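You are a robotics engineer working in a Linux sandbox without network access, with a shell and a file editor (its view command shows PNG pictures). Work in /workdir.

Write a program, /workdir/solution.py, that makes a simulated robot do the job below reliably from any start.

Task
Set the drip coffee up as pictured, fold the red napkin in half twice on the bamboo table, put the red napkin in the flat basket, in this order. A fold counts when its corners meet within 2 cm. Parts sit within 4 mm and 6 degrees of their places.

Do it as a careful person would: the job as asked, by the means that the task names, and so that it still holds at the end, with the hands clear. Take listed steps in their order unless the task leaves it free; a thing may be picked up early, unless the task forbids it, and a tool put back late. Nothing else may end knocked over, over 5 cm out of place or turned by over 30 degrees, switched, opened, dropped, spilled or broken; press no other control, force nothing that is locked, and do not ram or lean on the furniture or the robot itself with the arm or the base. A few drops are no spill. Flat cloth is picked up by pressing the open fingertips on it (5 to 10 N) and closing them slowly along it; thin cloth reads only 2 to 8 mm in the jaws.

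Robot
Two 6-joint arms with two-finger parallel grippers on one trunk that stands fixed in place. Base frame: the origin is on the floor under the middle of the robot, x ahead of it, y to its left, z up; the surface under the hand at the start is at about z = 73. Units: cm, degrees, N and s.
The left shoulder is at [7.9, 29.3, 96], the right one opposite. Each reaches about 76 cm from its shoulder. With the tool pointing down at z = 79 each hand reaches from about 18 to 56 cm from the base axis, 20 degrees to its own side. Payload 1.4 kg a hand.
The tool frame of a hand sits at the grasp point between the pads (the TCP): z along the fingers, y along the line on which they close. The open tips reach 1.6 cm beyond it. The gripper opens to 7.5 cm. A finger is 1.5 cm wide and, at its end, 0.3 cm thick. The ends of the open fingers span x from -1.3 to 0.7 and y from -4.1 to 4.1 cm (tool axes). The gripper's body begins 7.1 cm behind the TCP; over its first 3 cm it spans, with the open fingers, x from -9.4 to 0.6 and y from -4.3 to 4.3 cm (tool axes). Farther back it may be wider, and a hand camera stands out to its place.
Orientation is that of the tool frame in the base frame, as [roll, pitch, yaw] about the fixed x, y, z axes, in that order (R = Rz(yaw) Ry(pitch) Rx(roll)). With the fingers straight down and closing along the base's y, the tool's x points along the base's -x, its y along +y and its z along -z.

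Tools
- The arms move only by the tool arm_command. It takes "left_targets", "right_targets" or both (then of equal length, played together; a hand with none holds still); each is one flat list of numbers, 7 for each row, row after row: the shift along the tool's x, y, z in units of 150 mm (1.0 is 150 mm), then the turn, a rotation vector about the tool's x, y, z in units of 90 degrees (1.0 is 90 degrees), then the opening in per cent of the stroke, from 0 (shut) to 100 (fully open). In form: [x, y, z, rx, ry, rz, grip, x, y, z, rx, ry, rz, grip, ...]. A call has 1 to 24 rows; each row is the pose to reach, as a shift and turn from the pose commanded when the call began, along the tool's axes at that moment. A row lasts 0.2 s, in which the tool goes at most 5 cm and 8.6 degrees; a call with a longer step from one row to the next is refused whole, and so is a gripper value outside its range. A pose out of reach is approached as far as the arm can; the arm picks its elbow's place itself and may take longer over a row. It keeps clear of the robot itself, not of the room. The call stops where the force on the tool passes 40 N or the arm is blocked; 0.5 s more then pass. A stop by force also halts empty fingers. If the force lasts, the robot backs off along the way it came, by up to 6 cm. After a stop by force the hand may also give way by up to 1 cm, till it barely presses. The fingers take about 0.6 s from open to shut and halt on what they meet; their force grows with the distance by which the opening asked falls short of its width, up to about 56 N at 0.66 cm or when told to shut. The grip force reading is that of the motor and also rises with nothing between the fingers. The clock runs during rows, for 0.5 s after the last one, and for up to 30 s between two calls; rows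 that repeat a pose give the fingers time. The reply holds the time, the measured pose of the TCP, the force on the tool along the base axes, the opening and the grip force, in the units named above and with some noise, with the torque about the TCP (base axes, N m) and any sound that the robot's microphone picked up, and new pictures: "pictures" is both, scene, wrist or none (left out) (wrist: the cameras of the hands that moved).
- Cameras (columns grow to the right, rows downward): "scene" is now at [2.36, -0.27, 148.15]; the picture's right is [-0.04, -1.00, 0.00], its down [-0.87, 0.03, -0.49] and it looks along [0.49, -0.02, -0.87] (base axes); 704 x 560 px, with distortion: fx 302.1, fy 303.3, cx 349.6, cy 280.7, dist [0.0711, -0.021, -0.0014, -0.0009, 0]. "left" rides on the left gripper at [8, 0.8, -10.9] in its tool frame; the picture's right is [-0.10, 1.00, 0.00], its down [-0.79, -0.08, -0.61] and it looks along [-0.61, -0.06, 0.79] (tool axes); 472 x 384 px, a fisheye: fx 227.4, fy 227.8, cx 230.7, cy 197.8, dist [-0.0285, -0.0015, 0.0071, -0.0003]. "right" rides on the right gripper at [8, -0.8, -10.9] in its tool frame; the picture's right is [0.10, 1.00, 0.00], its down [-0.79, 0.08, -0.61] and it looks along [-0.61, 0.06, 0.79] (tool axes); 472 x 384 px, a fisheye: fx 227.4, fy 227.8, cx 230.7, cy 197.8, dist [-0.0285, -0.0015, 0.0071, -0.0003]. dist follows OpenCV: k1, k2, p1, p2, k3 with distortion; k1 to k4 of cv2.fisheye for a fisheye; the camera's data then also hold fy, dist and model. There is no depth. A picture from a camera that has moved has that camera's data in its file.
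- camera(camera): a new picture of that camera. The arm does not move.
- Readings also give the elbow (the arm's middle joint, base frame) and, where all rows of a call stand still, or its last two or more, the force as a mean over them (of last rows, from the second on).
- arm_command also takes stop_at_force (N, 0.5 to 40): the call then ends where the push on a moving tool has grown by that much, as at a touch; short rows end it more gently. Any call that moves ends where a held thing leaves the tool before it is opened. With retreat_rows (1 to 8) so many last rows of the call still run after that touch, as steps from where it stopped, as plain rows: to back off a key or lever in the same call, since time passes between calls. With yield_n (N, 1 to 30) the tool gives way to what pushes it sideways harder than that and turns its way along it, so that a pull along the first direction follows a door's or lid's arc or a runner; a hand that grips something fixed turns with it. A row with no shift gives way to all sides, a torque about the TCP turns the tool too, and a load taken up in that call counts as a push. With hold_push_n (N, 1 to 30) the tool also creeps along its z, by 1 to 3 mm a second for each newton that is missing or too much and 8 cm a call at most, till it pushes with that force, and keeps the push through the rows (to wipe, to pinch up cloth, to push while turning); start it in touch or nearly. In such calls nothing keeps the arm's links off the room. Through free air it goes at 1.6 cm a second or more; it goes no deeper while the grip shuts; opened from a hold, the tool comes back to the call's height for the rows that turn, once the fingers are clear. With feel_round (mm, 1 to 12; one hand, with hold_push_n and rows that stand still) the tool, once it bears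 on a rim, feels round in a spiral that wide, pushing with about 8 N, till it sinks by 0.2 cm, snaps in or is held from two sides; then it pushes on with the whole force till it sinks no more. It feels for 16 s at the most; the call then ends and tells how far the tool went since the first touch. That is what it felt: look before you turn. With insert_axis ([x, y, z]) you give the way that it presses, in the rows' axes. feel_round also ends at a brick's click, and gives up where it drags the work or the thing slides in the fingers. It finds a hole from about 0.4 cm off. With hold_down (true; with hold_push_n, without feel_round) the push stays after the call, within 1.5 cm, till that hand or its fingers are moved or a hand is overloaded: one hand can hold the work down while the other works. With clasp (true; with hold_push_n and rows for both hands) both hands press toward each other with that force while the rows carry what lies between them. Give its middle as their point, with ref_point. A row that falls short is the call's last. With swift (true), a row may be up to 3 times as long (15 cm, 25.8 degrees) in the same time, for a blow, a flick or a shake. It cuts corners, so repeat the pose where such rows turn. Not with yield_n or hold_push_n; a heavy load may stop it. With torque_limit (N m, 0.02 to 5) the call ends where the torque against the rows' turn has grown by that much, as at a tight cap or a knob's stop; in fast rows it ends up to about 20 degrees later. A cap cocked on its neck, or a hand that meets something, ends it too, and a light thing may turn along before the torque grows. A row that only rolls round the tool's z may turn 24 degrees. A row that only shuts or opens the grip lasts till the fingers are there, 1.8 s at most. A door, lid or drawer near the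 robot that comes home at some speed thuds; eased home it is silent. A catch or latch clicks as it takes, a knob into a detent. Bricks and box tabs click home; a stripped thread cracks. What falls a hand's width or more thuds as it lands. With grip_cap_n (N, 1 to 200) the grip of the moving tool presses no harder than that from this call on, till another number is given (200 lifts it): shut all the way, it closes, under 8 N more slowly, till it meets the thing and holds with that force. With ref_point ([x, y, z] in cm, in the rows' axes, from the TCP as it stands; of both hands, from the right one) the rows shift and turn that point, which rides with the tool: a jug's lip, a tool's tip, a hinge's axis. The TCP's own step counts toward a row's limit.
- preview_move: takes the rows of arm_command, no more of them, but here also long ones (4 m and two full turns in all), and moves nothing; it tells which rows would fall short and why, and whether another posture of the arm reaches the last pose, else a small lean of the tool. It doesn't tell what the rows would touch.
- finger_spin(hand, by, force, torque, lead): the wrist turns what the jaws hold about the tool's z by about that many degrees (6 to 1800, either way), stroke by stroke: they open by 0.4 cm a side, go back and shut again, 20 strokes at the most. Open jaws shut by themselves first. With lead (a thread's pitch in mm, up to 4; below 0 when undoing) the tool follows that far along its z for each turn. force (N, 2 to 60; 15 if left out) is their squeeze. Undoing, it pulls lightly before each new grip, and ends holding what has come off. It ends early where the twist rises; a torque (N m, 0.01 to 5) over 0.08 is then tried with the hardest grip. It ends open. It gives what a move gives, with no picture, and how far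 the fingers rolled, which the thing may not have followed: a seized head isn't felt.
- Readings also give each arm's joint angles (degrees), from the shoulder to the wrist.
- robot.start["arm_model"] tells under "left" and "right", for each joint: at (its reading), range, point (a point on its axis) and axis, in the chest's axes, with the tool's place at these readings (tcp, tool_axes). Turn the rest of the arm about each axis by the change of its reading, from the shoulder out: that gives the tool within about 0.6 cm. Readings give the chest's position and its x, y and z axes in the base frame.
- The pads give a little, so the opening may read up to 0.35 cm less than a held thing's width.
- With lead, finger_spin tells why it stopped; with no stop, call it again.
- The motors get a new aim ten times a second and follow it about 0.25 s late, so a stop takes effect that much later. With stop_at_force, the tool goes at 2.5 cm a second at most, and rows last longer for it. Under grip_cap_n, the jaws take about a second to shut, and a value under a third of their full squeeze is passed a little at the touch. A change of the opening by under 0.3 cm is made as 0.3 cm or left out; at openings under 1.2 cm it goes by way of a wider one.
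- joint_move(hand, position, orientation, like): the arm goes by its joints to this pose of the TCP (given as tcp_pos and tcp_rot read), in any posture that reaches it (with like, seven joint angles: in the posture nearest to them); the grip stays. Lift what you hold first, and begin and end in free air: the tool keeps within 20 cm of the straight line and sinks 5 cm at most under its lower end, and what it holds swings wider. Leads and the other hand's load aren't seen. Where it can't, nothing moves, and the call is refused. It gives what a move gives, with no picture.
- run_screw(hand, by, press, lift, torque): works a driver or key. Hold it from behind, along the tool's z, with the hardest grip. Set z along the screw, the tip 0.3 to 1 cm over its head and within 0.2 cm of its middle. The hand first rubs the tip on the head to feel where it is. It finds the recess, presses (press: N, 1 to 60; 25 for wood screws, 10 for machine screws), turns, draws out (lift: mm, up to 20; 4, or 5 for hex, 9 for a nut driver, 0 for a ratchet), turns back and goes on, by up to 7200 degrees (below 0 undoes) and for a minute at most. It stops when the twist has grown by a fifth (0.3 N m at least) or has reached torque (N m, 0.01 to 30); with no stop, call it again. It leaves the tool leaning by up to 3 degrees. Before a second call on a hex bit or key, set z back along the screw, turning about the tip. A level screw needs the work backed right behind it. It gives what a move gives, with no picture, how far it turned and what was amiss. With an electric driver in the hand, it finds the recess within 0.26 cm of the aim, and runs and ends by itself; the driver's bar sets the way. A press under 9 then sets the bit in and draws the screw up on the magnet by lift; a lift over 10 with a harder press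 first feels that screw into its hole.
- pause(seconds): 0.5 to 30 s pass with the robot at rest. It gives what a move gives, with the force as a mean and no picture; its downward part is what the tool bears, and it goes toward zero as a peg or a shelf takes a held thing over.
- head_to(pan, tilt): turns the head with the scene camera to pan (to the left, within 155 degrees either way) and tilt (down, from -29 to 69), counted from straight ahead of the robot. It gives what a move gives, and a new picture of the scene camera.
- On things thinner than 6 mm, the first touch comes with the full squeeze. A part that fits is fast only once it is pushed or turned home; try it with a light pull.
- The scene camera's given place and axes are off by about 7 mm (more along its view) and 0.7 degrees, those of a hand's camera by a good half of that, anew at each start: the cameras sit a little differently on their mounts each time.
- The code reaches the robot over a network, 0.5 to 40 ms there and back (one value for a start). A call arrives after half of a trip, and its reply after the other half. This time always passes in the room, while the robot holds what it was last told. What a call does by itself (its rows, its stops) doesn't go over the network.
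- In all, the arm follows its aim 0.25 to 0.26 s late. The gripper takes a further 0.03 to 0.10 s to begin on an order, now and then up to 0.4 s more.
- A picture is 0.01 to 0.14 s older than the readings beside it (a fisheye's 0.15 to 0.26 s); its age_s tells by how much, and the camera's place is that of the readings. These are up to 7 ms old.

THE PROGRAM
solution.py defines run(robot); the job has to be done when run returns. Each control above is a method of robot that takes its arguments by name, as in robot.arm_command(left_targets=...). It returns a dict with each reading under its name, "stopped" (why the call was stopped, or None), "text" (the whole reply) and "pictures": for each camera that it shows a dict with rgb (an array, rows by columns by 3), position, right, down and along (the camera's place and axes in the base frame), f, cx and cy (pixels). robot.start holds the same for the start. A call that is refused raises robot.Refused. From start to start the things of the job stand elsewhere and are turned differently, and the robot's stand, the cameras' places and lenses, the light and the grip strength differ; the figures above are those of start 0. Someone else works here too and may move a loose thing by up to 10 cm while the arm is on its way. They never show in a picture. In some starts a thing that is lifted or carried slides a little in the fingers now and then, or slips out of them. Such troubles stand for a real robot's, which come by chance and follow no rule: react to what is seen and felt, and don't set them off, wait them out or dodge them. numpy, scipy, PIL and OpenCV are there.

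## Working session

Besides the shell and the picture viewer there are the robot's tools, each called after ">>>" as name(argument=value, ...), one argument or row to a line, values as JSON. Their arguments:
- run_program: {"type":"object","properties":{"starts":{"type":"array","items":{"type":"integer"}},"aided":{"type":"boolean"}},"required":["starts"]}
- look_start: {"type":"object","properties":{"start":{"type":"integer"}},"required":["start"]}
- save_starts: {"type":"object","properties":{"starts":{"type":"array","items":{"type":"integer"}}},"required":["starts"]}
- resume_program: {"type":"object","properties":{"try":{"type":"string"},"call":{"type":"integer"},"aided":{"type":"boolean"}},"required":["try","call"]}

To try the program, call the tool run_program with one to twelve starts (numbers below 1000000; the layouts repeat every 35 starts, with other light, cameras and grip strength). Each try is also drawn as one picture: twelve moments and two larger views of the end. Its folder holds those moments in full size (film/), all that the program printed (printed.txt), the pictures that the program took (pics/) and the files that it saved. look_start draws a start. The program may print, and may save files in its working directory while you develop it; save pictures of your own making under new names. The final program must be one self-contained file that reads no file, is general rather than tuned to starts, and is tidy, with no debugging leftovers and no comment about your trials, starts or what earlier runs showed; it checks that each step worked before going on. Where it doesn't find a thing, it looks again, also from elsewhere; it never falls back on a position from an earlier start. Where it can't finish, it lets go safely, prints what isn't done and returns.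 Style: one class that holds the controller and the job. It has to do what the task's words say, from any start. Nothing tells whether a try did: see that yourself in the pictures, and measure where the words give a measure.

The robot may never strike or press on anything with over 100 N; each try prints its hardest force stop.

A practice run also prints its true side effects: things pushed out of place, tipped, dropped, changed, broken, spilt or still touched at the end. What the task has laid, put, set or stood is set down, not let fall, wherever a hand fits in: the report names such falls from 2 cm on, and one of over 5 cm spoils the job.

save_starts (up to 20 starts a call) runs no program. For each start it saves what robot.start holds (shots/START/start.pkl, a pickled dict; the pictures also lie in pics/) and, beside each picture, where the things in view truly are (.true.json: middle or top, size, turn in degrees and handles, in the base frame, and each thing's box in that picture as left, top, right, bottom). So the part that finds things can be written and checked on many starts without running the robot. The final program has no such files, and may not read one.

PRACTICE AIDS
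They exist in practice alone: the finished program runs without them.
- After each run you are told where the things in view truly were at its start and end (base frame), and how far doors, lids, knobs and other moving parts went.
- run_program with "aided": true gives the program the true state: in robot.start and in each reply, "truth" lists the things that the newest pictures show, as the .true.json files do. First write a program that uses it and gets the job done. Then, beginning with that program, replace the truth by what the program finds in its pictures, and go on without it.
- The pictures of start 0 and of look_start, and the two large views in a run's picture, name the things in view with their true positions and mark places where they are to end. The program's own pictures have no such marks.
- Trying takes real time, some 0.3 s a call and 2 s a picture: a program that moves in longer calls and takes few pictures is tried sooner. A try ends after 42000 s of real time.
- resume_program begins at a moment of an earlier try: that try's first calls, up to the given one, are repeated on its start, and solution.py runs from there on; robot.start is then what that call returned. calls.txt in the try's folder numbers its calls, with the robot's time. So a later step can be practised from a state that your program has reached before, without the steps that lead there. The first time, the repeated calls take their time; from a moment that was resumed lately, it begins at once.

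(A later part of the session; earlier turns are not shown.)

```bash
cd /workdir; cat tmp/o5.py tmp/o6.py; ls tmp | tr '\n' ' '
```

```text
from o import *
for run in sys.argv[1:]:
  for d in sorted(glob.glob('/workdir/runs/'+run+'*')):
    R=parse(d);L=open(d+'/out.txt').read().split('\n');K=[k for k,e in enumerate(R) if 'basket' in e['where']]
    if not K: continue
    out=[]
    for k in K[2:]+[min(K[-1]+1,len(R)-1)]:
        e=R[k];D=(e['C']-e['C'][3])@rot(90);out.append('%s#%d %4.1f %4.1f'%(e['where'].split('>')[-1][:4],e['i'],D[1,0],D[2,0]))
    print(d[-4:],' | '.join(out))
    g=lambda l:np.array([float(x) for x in l.split('[')[1].split(']')[0].split()])
    H=[l for l in L if l[:1]=='#' and 'basket' in l];i=[n for n,l in enumerate(H) if 'press' in l][-1]
    print('      presses',sum('press' in l for l in H),'F',H[i].split('F ')[1][:20],'close',g(H[i+1])-g(H[i]),H[i+1].split('F ')[1][:70],'| c3 moved',(R[K[3]]['C'][3]-R[K[2]]['C'][3])[:2],[l[-50:] for l in L if l.startswith('@ pressed')][-1].split('z')[1])
from o import *
for run in sys.argv[1:]:
  for d in sorted(glob.glob('/workdir/runs/'+run+'*')):
    R=parse(d);T=open(d+'/out.txt').read();L=T.split('\n')
    K=[k for k,e in enumerate(R) if e['last'] in('second_fold','swivel','draw_into_basket') and e['cam']=='r' and ('basket' in e['where'] or 'stow' in e['where'] or 'carry' in e['where'])]
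    K2=[k for k in K if R[k]['where'].endswith('pinch>rise')]
    if not K2 or norm(R[-1]['C'][0]-R[-1]['C'][1])>20: continue
    f=lambda e:((e['C']-e['C'][3])@rot(90))[:3,:2]
    a,b,c=f(R[K2[0]-2]),f(R[K2[-1]]),f(R[-1]);g=[l for l in L if l[:1]=='#' and 'pinch>rise r' in l][-1].split('gap')[1]
    print(d[-13:-10],d[-4:],([l for l in L if l[:1]=='{']+[''])[0][:14],'gap',g[:11],'n',len(K2),'pinch du',(b-a)[:,0],'dv',(b-a)[:,1],'| total du',(c-a)[:,0],'dv',(c-a)[:,1],'| end MAX %.1f from %.1f'%tuple(norm(e['C'][:,None]-e['C'],axis=2).max() for e in(R[-1],R[K2[0]-2])))
40_plan_v3.txt 45_hang_v4.txt 45_tent_v5.txt 70_edge_v1.txt 70_edge_v3.txt 70_hang_v4.txt 70_tent_v2.txt 70_tent_v5.txt 70_v10.py 70_v11.py 70_v6.py 70_v8.py 70_v9.py a.png acc.pkl b.png base.py base2.py cam.py col.py core.py cs.py dbg.py e.py e1.py e10.py e11.py e16.py e2.py e3.py e4.py e44.py e45.py e46.py e47.py e48.py e48b.py e49.py e5.py e50.py e53.py e6.py e9.py ed.py edge1.py err0.py err1.py expo.py f10.py f11.py f12.py f13.py f14.py f15.py f16.py f17.py f18.py f19.py f2.py f20.py f21.py f22.py f23.py f24.py f25.py f26.py f27.py f28.py f29.py f3.py f30.py f31.py f32.py f33.py f34.py f35.py f36.py f37.py f38.py f39.py f4.py f40.py f41.pkl f41.py f42.py f43.py f44.py f45.py f46.py f47.pkl f47.py f48.py f49.py f49l.pkl f49r.pkl f5.py f50.py f51.py f52.py f53.py f54.py f55.py f56.py f57.py f58.py f59.pkl f59.py f6.py f60.py f61.py f62.py f63.py f7.py f70.pkl f70.py f71.py f72.py f8.py f80.py f81.py f9.py fing0.py fing1.py fit0.py fric.py fs.py g1.py g10.py g2.py g20.py g3.py g4.py g5.py g6.py g7.py g8.py g9.py geo.py geo1.py geo2.py h1.py h2.py h3.py h4.py h5.py h6.py kin.py kin0.py lay.py lay2.py layouts.pkl lg.py m0.png m1.png m1.txt m2.png m2.txt mc.py mock.py mom.py mont.py nap0.py nl.py o.py o.txt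 o1.txt o2.py o2.txt o3.py o4.py o5.py o6.py ortho.py outl.py outl2.py ov.py ov2.py ov3.py p8_new.txt p8_old.txt pf.py plan1.py plan2.py plan3.py plan4.py plan5.py plan6.py plan7.py plan8.py pm.py pm.txt pp.py probe.py prof.py prof2.py pv.py pv2.pkl pv2.py pv3.pkl pv3.py pv4.py pv5.py q.py reach1.py rect.py rel.py rp.py scenes.py seq.py sf2.py sf3.py sh2.py shapefit.py show.py sm.py src_v12 src_v13 src_v14 src_v15 src_v16 src_v17 src_v18 src_v19 src_v20 src_v21 src_v22 src_v23 src_v24 src_v25 st.py sv.py t1.py t2.py tail.py tidy1.py tidy2.py tilt.py tr.py vars.py ws.py wv.py x1.py x2.py x2_old.py x3.py x4.py 
```

```bash
cd /workdir/tmp; cat f80.py; python3 o6.py 052 053 | cut -c1-220; python3 f80.py 4 053_1255:175,176,177,178,179,180,181,182
```

```text
# f80.py run_start:idx,... : zoom on the fingertips
from seq import *
ims=[]
for k in sys.argv[2:]:
    r,ii=k.split(':');L=load(r.replace('_','_start'))
    for i in ii.split(','):
        e=[e for e in L if e['i']==int(i)][0];im=pic(e)['rgb'][...,::-1].copy();h,w=im.shape[:2]
        im=cv2.resize(im[h//2-95:h//2+85,w//2-130:w//2+130],(364,252),interpolation=cv2.INTER_CUBIC);cv2.putText(im,'%s:%d %s'%(r[4:],e['i'],e['where'][-12:]),(3,14),0,.5,(0,255,255),2);ims.append(im)
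cv2.imwrite('a.png',mont(ims,int(sys.argv[1])))
052 1190  gap  0.29 33.9  n 1 pinch du [-0.  -0.  -0.1] dv [0.1 0.  0.4] | total du [-0.4 -0.6 -0.7] dv [ 0.1 -0.   0.7] | end MAX 1.5 from 2.0
052 1192  gap  0.9 32.6  n 1 pinch du [ 0.1 -0.  -0.6] dv [0.2 0.1 0.5] | total du [-0.  -0.3 -1.5] dv [-0.2 -0.2  0.6] | end MAX 1.6 from 2.6
052 1196  gap  0.17 31.2  n 1 pinch du [ 0.1  0.1 -3.2] dv [ 0.  -0.1  1.5] | total du [ 0.4  0.2 -2.8] dv [-0.1 -0.1  2. ] | end MAX 5.0 from 1.6
052 1198  gap  0.26 30.8  n 1 pinch du [-0.2  0.1 -0.8] dv [0.  0.  0.1] | total du [ 0.  -0.4 -1. ] dv [0.1 0.3 0.6] | end MAX 2.0 from 1.8
052 1202  gap  0.27 35.5  n 1 pinch du [0.1 0.2 0.3] dv [0.1 0.1 0.1] | total du [ 0.1 -0.2  0.2] dv [0.1 0.2 0.1] | end MAX 1.9 from 2.0
052 1204  gap  0.28 30.8  n 1 pinch du [ 0.1 -0.5 -1.1] dv [ 0.1 -0.3 -0.4] | total du [-0.5 -1.7 -1.8] dv [ 0.3 -0.1 -0. ] | end MAX 2.7 from 3.1
052 1206  gap  0.27 31.3  n 1 pinch du [ 0.1  0.  -0. ] dv [0.  0.  0.2] | total du [-0.3 -0.4 -0.3] dv [0.1 0.1 0.3] | end MAX 2.2 from 2.2
052 1209  gap  0.2 32.1  n 1 pinch du [ 0.1  0.2 -0.6] dv [ 0.  -0.4 -0.3] | total du [-0.1  0.1 -1. ] dv [-0.1 -0.8  0.2] | end MAX 2.5 from 1.1
052 1212  gap  0.29 35.4  n 1 pinch du [ 0.  -0.2 -0.4] dv [-0.   0.1  0.1] | total du [-0.1 -0.4 -0.6] dv [-0.1 -0.1 -0.1] | end MAX 1.2 from 1.6
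052 1215  gap  0.24 34.2  n 1 pinch du [ 0.6  0.4 -0. ] dv [0.5 0.7 0.8] | total du [-0.2 -0.2 -0.3] dv [0.7 0.8 0.8] | end MAX 2.5 from 2.4
052 1218  gap  0.18 31.1  n 3 pinch du [-0.   1.1 -1.8] dv [ 0.1 -0.8  0.1] | total du [-0.9  0.1 -4.5] dv [ 0.9 -7.4 -8.3] | end MAX 14.0 from 6.4
053 1226  gap  0.18 36.0  n 1 pinch du [ 0.1  0.  -1.1] dv [0.1 0.3 0.3] | total du [ 0.7  0.4 -0.9] dv [-0.2  0.3  0.8] | end MAX 3.0 from 2.9
053 1228  gap  0.19 35.6  n 1 pinch du [ 0.  -0.1 -0.8] dv [ 0.1 -0.1 -0.1] | total du [ 0.   0.3 -0.9] dv [-0.  -0.8  0.1] | end MAX 2.4 from 1.6
053 1229  gap  0.27 35.7  n 1 pinch du [ 0.1 -0.4 -0.4] dv [-0.  -0.2 -0.2] | total du [-0.1 -0.6 -0.5] dv [-0.1 -0.3 -0.3] | end MAX 1.4 from 1.4
053 1234  gap  0.18 35.8  n 1 pinch du [ 0.3 -0.6 -0.9] dv [-0.1  0.4  0.4] | total du [ 1.5 -0.5 -1.4] dv [ 0.1  0.5 -1.7] | end MAX 6.5 from 6.9
053 1236  gap  0.17 32.8  n 3 pinch du [-0.  -0.2 -1.3] dv [-0.6  0.1 -0.3] | total du [0.2 1.3 0.2] dv [-0.2 -1.  -2.6] | end MAX 2.5 from 2.0
053 1242  gap  0.29 36.7  n 1 pinch du [ 0.1 -0.1 -0.5] dv [0.1 0.3 0.5] | total du [-0.  -0.3 -1.7] dv [0.1 0.3 0.6] | end MAX 2.9 from 1.7
053 1245  gap  0.26 37.1  n 1 pinch du [-0.  -0.2 -0.3] dv [ 0.2  0.2 -0.5] | total du [-0.1 -0.9  3.5] dv [0.1 0.4 0.3] | end MAX 2.6 from 6.2
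053 1246  gap  0.19 34.9  n 1 pinch du [-0.1 -0.1 -0.4] dv [0.  0.1 0. ] | total du [ 0.   0.2 -0.5] dv [ 0.  -0.1  0. ] | end MAX 3.7 from 3.1
053 1255  gap  0.17 31.2  n 1 pinch du [ 0.2  0.  -0.5] dv [ 0.  -0.2 -0.4] | total du [ 0.2  0.  -1.6] dv [ 0.1 -0.2 -0.4] | end MAX 3.3 from 2.0
053 1258  gap  0.28 33.2  n 1 pinch du [ 0.  -0.4 -0.4] dv [0.1 0.2 0.1] | total du [ 0.1 -0.7 -0.8] dv [0.1 0.1 0.2] | end MAX 1.3 from 1.0
```

View /workdir/tmp/a.png

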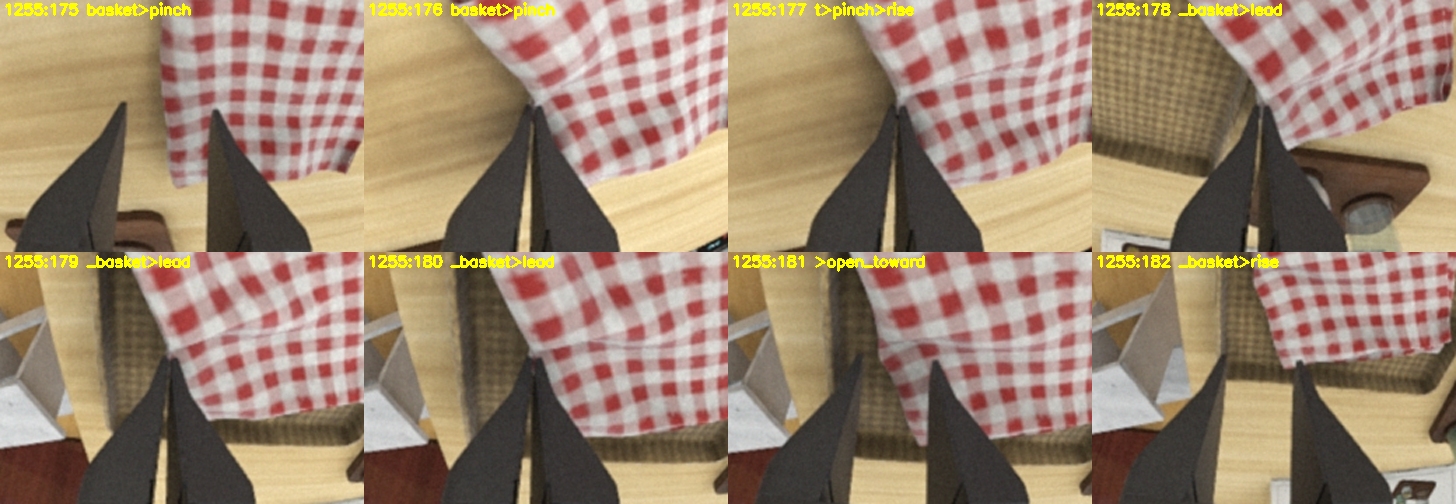

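```bash
cd /workdir/tmp; python3 o6.py 036 037 038 041 042 048 049 050 051 2>&1 | cut -c1-200; for v in 20 21 22 23 24; do echo v$v; grep -n "self.pinch({'right': spine\|PINCHES =" -A1 src_v$v/*.py | cut -c1-220; done
```

```text
/03 t700  gap  0.25 34.2  n 1 pinch du [0.  0.5 0.4] dv [ 0.1 -1.4 -3.8] | total du [ -0.8 -15.4 -15.4] dv [ -0.3 -10.7 -11.5] | end MAX 19.1 from 1.9
/03 t703  gap  0.39 36.1  n 1 pinch du [-0.7  0.1  3.3] dv [ 0.3 -0.1 -7. ] | total du [ -0.2 -16.2 -13. ] dv [ -3.8 -11.6 -16.3] | end MAX 20.4 from 9.3
/03 t705  gap  0.34 33.7  n 1 pinch du [-0.1 -0.4 -0.2] dv [-0.2 -0.  -0.5] | total du [-0.9 -0.7 -0.7] dv [-0.7 -0.9 -1.4] | end MAX 1.6 from 1.7
/03 t708  gap  0.29 33.6  n 1 pinch du [ 0.3  0.2 -0.6] dv [ 0.1  0.2 -2.2] | total du [-1.9 -1.8 -4.1] dv [-1.3 -1.3 -3.1] | end MAX 6.9 from 2.1
/03 t718  gap  0.23 32.5  n 1 pinch du [ 0.  -0.3 -0.8] dv [-0.2 -0.4 -2.1] | total du [-2.5 -2.1 -2.9] dv [-2.5 -2.7 -4.6] | end MAX 4.1 from 2.4
/03 t723  gap  0.37 34.3  n 1 pinch du [0.  0.4 0.2] dv [-0.1  0.2 -0.1] | total du [-1.6 -1.3 -2.1] dv [-1.7 -2.6 -2.2] | end MAX 4.3 from 2.5
/03 t724  gap  0.29 31.6  n 1 pinch du [-0.1 -0.5 -0.4] dv [0.1 0.4 0.1] | total du [0.  0.1 0.2] dv [-0.4 -0.2  0. ] | end MAX 3.0 from 3.0
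/03 t727  gap  0.26 30.2  n 1 pinch du [-0.  -0.3 -1.6] dv [ 0.  -0.3 -0.7] | total du [-1.4 -2.  -2.8] dv [-0.4 -1.  -2. ] | end MAX 2.7 from 1.7
/03 t770 {} gap  0.24 34.6  n 1 pinch du [ 0.  -1.4 -2.7] dv [-0.   0.1 -0.8] | total du [ -0.1 -12.3 -13.4] dv [ -1.  -17.3 -16.7] | end MAX 21.8 from 2.1
/03 t772 {'inset3': 4.5 gap  0.25 35.1  n 1 pinch du [ 0.1 -0.9 -1.6] dv [ 0.1  0.2 -0.7] | total du [  1.6 -15.5 -15.4] dv [2.8 3.  3. ] | end MAX 17.8 from 3.2
/03 t776 {'gap3': 6.5,  gap  0.29 33.0  n 1 pinch du [-1.  -1.1 -1.5] dv [-0.7 -0.6 -0.6] | total du [-12.4 -12.  -12.3] dv [-7.2 -6.9 -7.1] | end MAX 14.8 from 0.9
/03 t777 {} gap  0.33 37.9  n 1 pinch du [-0.7 -1.2 -1.2] dv [-1.2 -1.3 -1.1] | total du [-11.2 -11.6 -11.3] dv [-7.1 -7.3 -6.4] | end MAX 13.6 from 1.9
/03 t779 {'deep3': 7.2, gap  0.17 35.4  n 1 pinch du [ 0.   0.1 -1.1] dv [ 0.  0. -1.] | total du [  1.9  -5.3 -13.1] dv [5.8 1.5 0.8] | end MAX 16.2 from 1.3
/03 t783 {'gap3': 6.5,  gap  0.43 31.6  n 1 pinch du [-2.  -2.7 -2.1] dv [-1.8 -1.1 -1.2] | total du [-13.2 -14.4 -12.4] dv [-8.  -6.9 -7.7] | end MAX 17.7 from 3.3
/03 t786 {} gap  0.26 31.5  n 1 pinch du [-0.1 -2.4 -2.8] dv [-0.1 -1.8 -1.1] | total du [  0.4 -13.  -16.4] dv [ 0.8 -8.1 -7.8] | end MAX 21.4 from 3.8
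/03 t792 {'inset3': 4.5 gap  0.7 31.6  n 1 pinch du [-0.  -0.5 -2.2] dv [ 0.1 -0.7 -3.4] | total du [  2.8  -8.2 -18. ] dv [-0.9 -5.5 -9.5] | end MAX 21.1 from 3.4
/03 t796 {'deep3': 7.2, gap  0.76 27.9  n 1 pinch du [-0.  -1.2 -1.5] dv [-0.2  0.1  0.6] | total du [  0.5 -12.8 -12.9] dv [ -1.5 -13.4 -13.2] | end MAX 19.2 from 2.7
/03 t799 {'gap3': 6.5,  gap  0.29 31.0  n 1 pinch du [ 0.1 -1.  -2.3] dv [ 0.5 -2.  -2.2] | total du [-13.1 -12.  -13.5] dv [-6.2 -9.9 -9.4] | end MAX 17.7 from 6.3
/04 t840 {} gap  0.29 35.3  n 1 pinch du [ 0.  -0.4 -1.6] dv [-3.3  0.3  0.4] | total du [1.  1.  0.1] dv [-3.9 -1.  -0.7] | end MAX 2.9 from 4.2
/04 t843 {'cone': 1.7,  gap  0.37 36.3  n 1 pinch du [-0.  -0.1  0.1] dv [-0.2  0.4 -1.4] | total du [-3.1 -1.3 -1.8] dv [-0.9  0.4 -2.1] | end MAX 2.7 from 1.8
/04 t846 {'cone': 1.7,  gap  0.34 33.1  n 1 pinch du [-0.8 -1.4 -1.5] dv [0.8 2.2 1.4] | total du [-2.6 -3.1 -3.6] dv [0.  1.2 1.1] | end MAX 2.8 from 2.9
/04 t849 {} gap  0.32 36.3  n 1 pinch du [-0.2  0.9  1. ] dv [-1.4 -3.6 -3.9] | total du [-1.3 -0.3 -0.3] dv [ 0.1 -1.6 -2.6] | end MAX 2.8 from 5.0
/04 t853 {'hang': 1} gap  0.31 34.5  n 1 pinch du [ 0.  -0.3 -0.8] dv [-0.8 -1.9 -2. ] | total du [0.6 2.  1.3] dv [-2.  -2.4 -2.5] | end MAX 2.4 from 2.4
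/04 t854 {'cone': 1.7,  gap  0.35 31.6  n 1 pinch du [-0.8 -1.1 -2.6] dv [0.5 0.8 2.1] | total du [ 0.2 -1.1 -2.2] dv [-0.4  0.3  0.6] | end MAX 2.6 from 3.4
/04 t858 {} gap  0.36 33.6  n 1 pinch du [-0.7 -0.4 -1.6] dv [ 0.4  1.1 -0.6] | total du [ 0.3  0.5 -0.9] dv [-0.7 -0.5  2.1] | end MAX 16.3 from 16.1
/04 t861 {'cone': 1.7,  gap  0.31 35.7  n 1 pinch du [-0.9 -1.  -0.9] dv [1.3 2.4 2.2] | total du [0.7 0.9 0.8] dv [0.4 1.2 0.9] | end MAX 2.3 from 3.0
/04 t864 {'hang': 1} gap  0.37 32.7  n 1 pinch du [-0.1 -0.5 -0.3] dv [ 0.7 -0.6 -0.7] | total du [-0.6  0.7  0.7] dv [-0.  -1.8 -1.2] | end MAX 3.4 from 2.1
/04 t869 {'hang': 1} gap  0.34 31.3  n 1 pinch du [-0.5 -1.6 -0.6] dv [-0.6 -1.3 -0.5] | total du [-5.3 -4.6 -5. ] dv [-0.1 -2.1 -1.5] | end MAX 4.6 from 3.7
/04 t874 {'cone': 1.7,  gap  0.29 36.0  n 1 pinch du [ 0.5 -0.3  0.1] dv [ 0.  -0.4 -0.4] | total du [-21.3 -22.2 -22.2] dv [-5.7 -6.3 -6.1] | end MAX 22.6 from 1.4
048 1051 {'coffee': 1,  gap  0.29 34.7  n 1 pinch du [ 0.  -0.4 -0.7] dv [ 0.1 -0.6 -0.7] | total du [-0.4 -0.7 -1. ] dv [ 0.  -0.8 -1. ] | end MAX 1.8 from 1.5
048 1053 {'coffee': 1,  gap  0.24 33.9  n 1 pinch du [ 0.1  0.1 -1.5] dv [ 0.  -0.2 -0.9] | total du [-0.2  0.1 -1.8] dv [-0.  -0.6 -0.8] | end MAX 3.7 from 2.5
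048 1060 {'coffee': 1,  gap  1.05 29.6  n 1 pinch du [ 0.  -0.3 -1.2] dv [ 0.  -0.1 -0. ] | total du [ 0.2 -0.3 -2.6] dv [ 0.  -0.4  1. ] | end MAX 3.3 from 1.0
048 1061 {'coffee': 1,  gap  0.25 33.7  n 1 pinch du [ 0.9 -0.1 -0. ] dv [ 0.6 -0.3 -0.8] | total du [-0.8 -0.5 -0.3] dv [0.9 0.1 0. ] | end MAX 5.4 from 6.4
048 1063 {'coffee': 1,  gap  0.26 33.8  n 1 pinch du [ 0.   0.1 -0.9] dv [ 0.  -0.4 -0.4] | total du [-0.5 -0.5 -1.3] dv [-0.1 -1.  -0.4] | end MAX 2.3 from 1.6
048 1070 {'coffee': 1,  gap  0.27 33.0  n 1 pinch du [ 0.  -0.3 -0.6] dv [-0.1 -0.2 -0.3] | total du [-1.3 -1.7 -1.2] dv [ 0.4 -0.1  0.1] | end MAX 3.5 from 3.7
048 1076 {'coffee': 1,  gap  0.26 29.9  n 1 pinch du [-0.1 -0.5 -1. ] dv [-0.1 -0.9 -0.6] | total du [-0.6 -0.9 -1.3] dv [-0.1 -1.2 -0.8] | end MAX 2.4 from 2.4
048 1078 {'coffee': 1,  gap  0.24 28.8  n 1 pinch du [ 0.1 -0.1 -2.3] dv [ 0.1 -0.4 -0.4] | total du [-0.2 -0.6 -3. ] dv [-0.  -0.7  0.1] | end MAX 4.2 from 1.6
048 1083 {'coffee': 1,  gap  0.87 31.5  n 1 pinch du [ 0.1 -0.1 -1.4] dv [ 0.1 -0.1 -0. ] | total du [-0.2  0.  -2.3] dv [ 0.1 -0.2  1.6] | end MAX 4.7 from 1.8
/04 t846 {'coffee': 1,  gap  1.18 28.3  n 1 pinch du [0.1 0.1 0.2] dv [ 0.1  0.  -0.1] | total du [-0.3 -0.1  0. ] dv [-0.  -0.3 -0.2] | end MAX 2.5 from 2.8
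/04 t864 {'coffee': 1,  gap  1.05 27.7  n 1 pinch du [-0.2 -0.4 -1.2] dv [ 0.1  0.3 -0. ] | total du [ 0.1 -0.9 -1.7] dv [ 0.  -0.5 -0.9] | end MAX 2.8 from 2.7
049 1085 {'deep3': 1.4, gap  0.2 34.4  n 1 pinch du [0.1 0.1 0.9] dv [ 0.2  0.  -0.4] | total du [0.1 0.2 2.5] dv [ 0.1  0.  -0.6] | end MAX 14.4 from 15.8
049 1090 {'deep3': 2.6, gap  0.26 36.1  n 1 pinch du [ 0.1 -0.6 -1. ] dv [ 0.  -0.2 -0.3] | total du [-0.1 -0.9 -1. ] dv [-0.1 -0.5 -0.8] | end MAX 1.7 from 1.7
049 1094 {'deep3': 2.0, gap  0.18 35.3  n 1 pinch du [-0.   0.1 -0.7] dv [ 0.  -0.  -0.1] | total du [ 0.1 -0.1 -0.4] dv [-0.1 -0.4 -0.4] | end MAX 3.4 from 2.9
049 1097 {'deep3': 2.6, gap  1.03 31.2  n 1 pinch du [-0.1 -0.2 -0.4] dv [ 0.1 -0.1 -0. ] | total du [ 0. -1. -2.] dv [0.1 0.1 0.5] | end MAX 2.2 from 1.7
049 1101 {'deep3': 1.4, gap  0.28 30.4  n 1 pinch du [-0.1 -0.4 -0.4] dv [ 0.1 -0.   0. ] | total du [-0.3 -0.7 -1. ] dv [0.2 0.2 0.6] | end MAX 1.6 from 1.4
049 1105 {'deep3': 2.0, gap  0.29 33.3  n 1 pinch du [ 0.  -0.1 -0.2] dv [ 0. -0. -0.] | total du [-0.6 -0.6 -0.9] dv [-0.1 -0.  -0. ] | end MAX 1.4 from 1.3
049 1113 {'deep3': 1.4, gap  0.19 31.2  n 1 pinch du [0.2 0.2 0.3] dv [ 0.1 -0.1 -1.1] | total du [0.6 0.5 4.6] dv [ 0.3 -0.3 -3.3] | end MAX 14.0 from 14.3
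049 1116 {'deep3': 2.0, gap  0.17 30.3  n 1 pinch du [-0.1 -0.1 -0.9] dv [ 0.  -0.2 -0.3] | total du [-0.5 -0.6 -1.5] dv [-0.1  0.  -0.9] | end MAX 4.4 from 3.5
049 1118 {'deep3': 2.6, gap  0.19 33.0  n 1 pinch du [ 0.1 -0.3 -1.4] dv [ 0.1 -0.9 -0.5] | total du [ 0.  -1.2 -2. ] dv [-0.1 -1.7 -0.4] | end MAX 3.4 from 2.6
051 1156 {'coffee': 0} gap  0.15 58.2  n 1 pinch du [ 0.2  0.3 -1.4] dv [0.1 0.1 1.5] | total du [0.8 1.1 1.6] dv [ 1.8  2.6 -3.5] | end MAX 5.8 from 2.6
051 1157 {'coffee': 0} gap  0.0 43.2  n 3 pinch du [0.1 0.  0.1] dv [0.  0.  0.2] | total du [0.1 0.  0.1] dv [0.  0.  0.2] | end MAX 2.9 from 2.9
051 1158 {'coffee': 0} gap  0.23 58.0  n 1 pinch du [ 0.1  0.1 -2.3] dv [0.  0.  1.4] | total du [ 0.4  0.8 -2.3] dv [-0.2 -0.7  0.3] | end MAX 6.2 from 3.0
051 1159 {'coffee': 0} gap  1.34 48.5  n 2 pinch du [-0.1 -0.2 -0.1] dv [0.1 0.2 0. ] | total du [-0.1 -0.2 -0.1] dv [0.1 0.1 0. ] | end MAX 1.6 from 1.8
051 1160 {'coffee': 0} gap  1.15 53.7  n 2 pinch du [ 0.2  0.  -0.1] dv [0.2 0.2 0.2] | total du [ 0.2 -0.   1. ] dv [0.6 0.4 0.2] | end MAX 2.5 from 2.9
051 1162 {'coffee': 0} gap  0.0 14.8  n 3 pinch du [ 0.  -0.1 -0.1] dv [-0.1 -0.2 -0.2] | total du [ 0.  -0.1 -0.1] dv [-0.1 -0.2 -0.2] | end MAX 2.3 from 2.5
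051 1164 {'coffee': 0} gap  0.16 58.3  n 1 pinch du [-0.  -0.3 -0.3] dv [ 0.1  0.4 -0.1] | total du [1.1 1.1 0.9] dv [-0.2 -1.  -2. ] | end MAX 5.8 from 4.5
051 1166 {'coffee': 0} gap  0.0 43.3  n 3 pinch du [0.1 0.1 0. ] dv [-0.1  0.   0. ] | total du [0.1 0.1 0. ] dv [-0.1  0.   0. ] | end MAX 2.6 from 2.6
051 1168 {'coffee': 0} gap  0.17 54.6  n 2 pinch du [-0.5 -0.5 -0.5] dv [-0.9 -1.3 -1.2] | total du [  0.7 -12.  -12.1] dv [  0.7  -9.6 -11.2] | end MAX 19.7 from 2.7
051 1172 {'coffee': 0} gap  0.1 60.2  n 1 pinch du [ 0.  0. -1.] dv [0.1 0.1 0.4] | total du [ 0.  -0.2 -1.7] dv [-0.2 -0.2 -0.9] | end MAX 3.1 from 2.2
051 1181 {'coffee': 0} gap  0.22 50.1  n 2 pinch du [ 0.  -0.2 -0.2] dv [0.2 0.  0.1] | total du [-0.3 -0.3 -0.3] dv [-0.  -0.6 -0.4] | end MAX 1.5 from 1.8
051 1185 {'coffee': 0} gap  0.16 50.6  n 1 pinch du [ 0.  -0.1 -1.1] dv [ 0.   0.  -0.3] | total du [-0.1  0.1 -1.4] dv [ 0.2 -0.2  0.2] | end MAX 1.9 from 1.4
v20
v21
v22
src_v22/70_napkin.py:397:        self.pinch({'right': spine}, {'right': -1}, {'right': (V['deep3'], 0.5)}, 4)
src_v22/70_napkin.py-398-        start, basket = flat_frame(carry(self.tool('right'), TIPS), heading(spine[:2, 0]) + 180), self.pose('basket')
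v23
src_v23/70_napkin.py:439:        self.pinch({'right': spine}, {'right': -1}, {'right': (V['deep3'], 0.5)}, 4)
src_v23/70_napkin.py-440-        start, basket = flat_frame(carry(self.tool('right'), TIPS), heading(spine[:2, 0]) + 180), self.pose('basket')
v24
src_v24/45_cloth.py:10:PINCHES = {1: (3.5, 5.0, 0.2, 0.0), 2: (3.5, 5.0, 0.0, 0.2), 4: (2.0, 4.0, 0.1, 0.45)}
src_v24/45_cloth.py-11-# The second fold's way down: how far the hands are along and up, how long the lower half then is if the corners
--
src_v24/70_napkin.py:438:        self.pinch({'right': spine}, {'right': -1}, {'right': 0.5}, 4)
src_v24/70_napkin.py-439-        start, basket = flat_frame(carry(self.tool('right'), TIPS), heading(spine[:2, 0]) + 180), self.pose('basket')
```

```bash
cd /workdir/runs; grep -l "slipped" */out.txt | tr '\n' ' '; echo; for d in 053_start1236 053_start1238; do grep -n -B8 -A3 "slipped" $d/out.txt | cut -c1-200 | head -30; done
```

```text
014_start44/out.txt 033_start598/out.txt 035_start667/out.txt 036_start703/out.txt 036_start718/out.txt 036_start727/out.txt 038_start796/out.txt 038_start799/out.txt 048_start1058/out.txt 048_start1063/out.txt 048_start1070/out.txt 048_start1083/out.txt 049_start1092/out.txt 053_start1236/out.txt 053_start1238/out.txt 
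10-#7 t24 w69 take>grasp>nudge r 3 [39.21  2.45 79.63] lag [-0.23 -0.03  0.04] F [0.2, -0.4, 0.2] gap 7.49 0.2 
11-  obs4 r  ser:86 lid:100 pre:71 tum:69  | tumbler off [-15.21   5.54  -1.2 ] tilt 0.0 ERR [ 0.1  -0.01 -0.05] ttilt 0
12-#8 t26 w74 take>grasp>nudge r 3 [39.5   2.59 79.88] lag [-0.16  0.02  0.06] F [-0.6, -1.2, 0.1] gap 7.49 0.1 
13-#9 t27 w77 take>grasp>fingers r 4 [39.54  2.6  79.89] lag [-0.12  0.03  0.07] F [0.0, -0.7, -0.2] gap 6.01 0.1 
14-#10 t29 w82 take>grasp>fingers r 3 [39.52  2.61 79.86] lag [-0.13  0.04  0.04] F [-0.3, -0.3, -0.1] gap 5.35 31.7 
15-  obs5 r  ser:87 lid:94 pre:64/76 tum:82  | tumbler off [-15.69   5.1   -0.33] tilt 1.8 ERR [ 0.02  0.02 -0.08] ttilt 2
16-#11 t31 w90 take r 7 [39.18  2.3  80.76] lag [-0.44 -0.24 -0.99] F [0.5, -0.2, -2.3] gap 5.35 31.5 
17-#12 t35 w106 set_down>travel r 17 [47.81 -0.33 83.88] lag [0. 0. 0.] F [-2.7, -2.3, 0.5] gap 0.0 0.1 stopped in row 11 (right hand): the held thing left the tool; the commanded pose is now th
18:>> the tumbler slipped out of the fingers
19-#13 t37 w110 release>fingers r 5 [47.9  -0.33 84.04] lag [ 0.09 -0.01  0.16] F [-0.4, 0.3, 0.1] gap 2.01 0.0 
20-#14 t38 w115 release>withdraw r 5 [47.36 -0.79 86.85] lag [ 0.08 -0.   -0.12] F [-0.1, 0.2, -0.5] gap 2.01 0.1 
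21-#15 t40 w119 survey>park>travel r 7 [46.45 -1.45 99.15] lag [-0.11 -0.08  0.14] F [-0.9, 0.3, -0.9] gap 2.01 0.1 
233-#133 t311 w1162 take>grasp r 9 [ 44.64 -10.11  77.41] lag [0.1  0.13 0.13] F [0.5, 1.1, -0.1] gap 6.82 0.2 
234-  obs106 r  tea:68 pot:78 bas:61  | tea off [-9.02 -1.75 -1.2 ] tilt 0.2 ERR [ 0.08 -0.17 -0.05] ttilt 0
235-#134 t312 w1166 take>grasp>nudge r 3 [ 44.51 -10.25  76.91] lag [0.13 0.16 0.17] F [0.6, 0.3, -0.1] gap 6.82 0.0 
236-#135 t315 w1171 take>grasp>fingers r 4 [ 44.45 -10.29  76.83] lag [0.08 0.12 0.09] F [0.0, -0.5, 0.4] gap 5.01 0.0 
237-#136 t316 w1175 take>grasp>fingers r 3 [ 44.47 -10.3   76.82] lag [0.1  0.11 0.08] F [-0.4, 0.6, 1.6] gap 4.58 30.6 
238-  obs107 r  tea:85 bas:57/41  | tea off [-9.45 -1.97  0.  ] tilt 1.1 ERR [ 0.11 -0.2  -0.05] ttilt 1
239-#137 t318 w1181 take r 7 [ 43.97 -10.52  78.09] lag [-0.48 -0.17 -0.71] F [0.1, -0.2, -0.5] gap 4.58 30.4 
240-#138 t321 w1188 set_down>travel r 13 [50.16 -8.91 81.  ] lag [0. 0. 0.] F [1.1, 0.8, -0.5] gap 1.68 0.0 stopped in row 9 (right hand): the held thing left the tool; the commanded pose is now the
241:>> the tea slipped out of the fingers
242-#140 t322 w1191 release r 1 [50.2  -8.92 80.97] lag [0.02 0.02 0.14] F [1.9, -0.3, -0.2] gap 0.0 14.6 
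243-#141 t324 w1194 release>fingers r 5 [50.2  -8.92 80.96] lag [ 0.04 -0.02  0.13] F [-1.3, -0.8, -1.0] gap 2.0 0.2 
244-#142 t325 w1197 release>withdraw r 5 [49.39 -9.59 83.73] lag [ 0.07  0.04 -0.21] F [0.8, 0.6, -0.7] gap 2.0 0.2 
```

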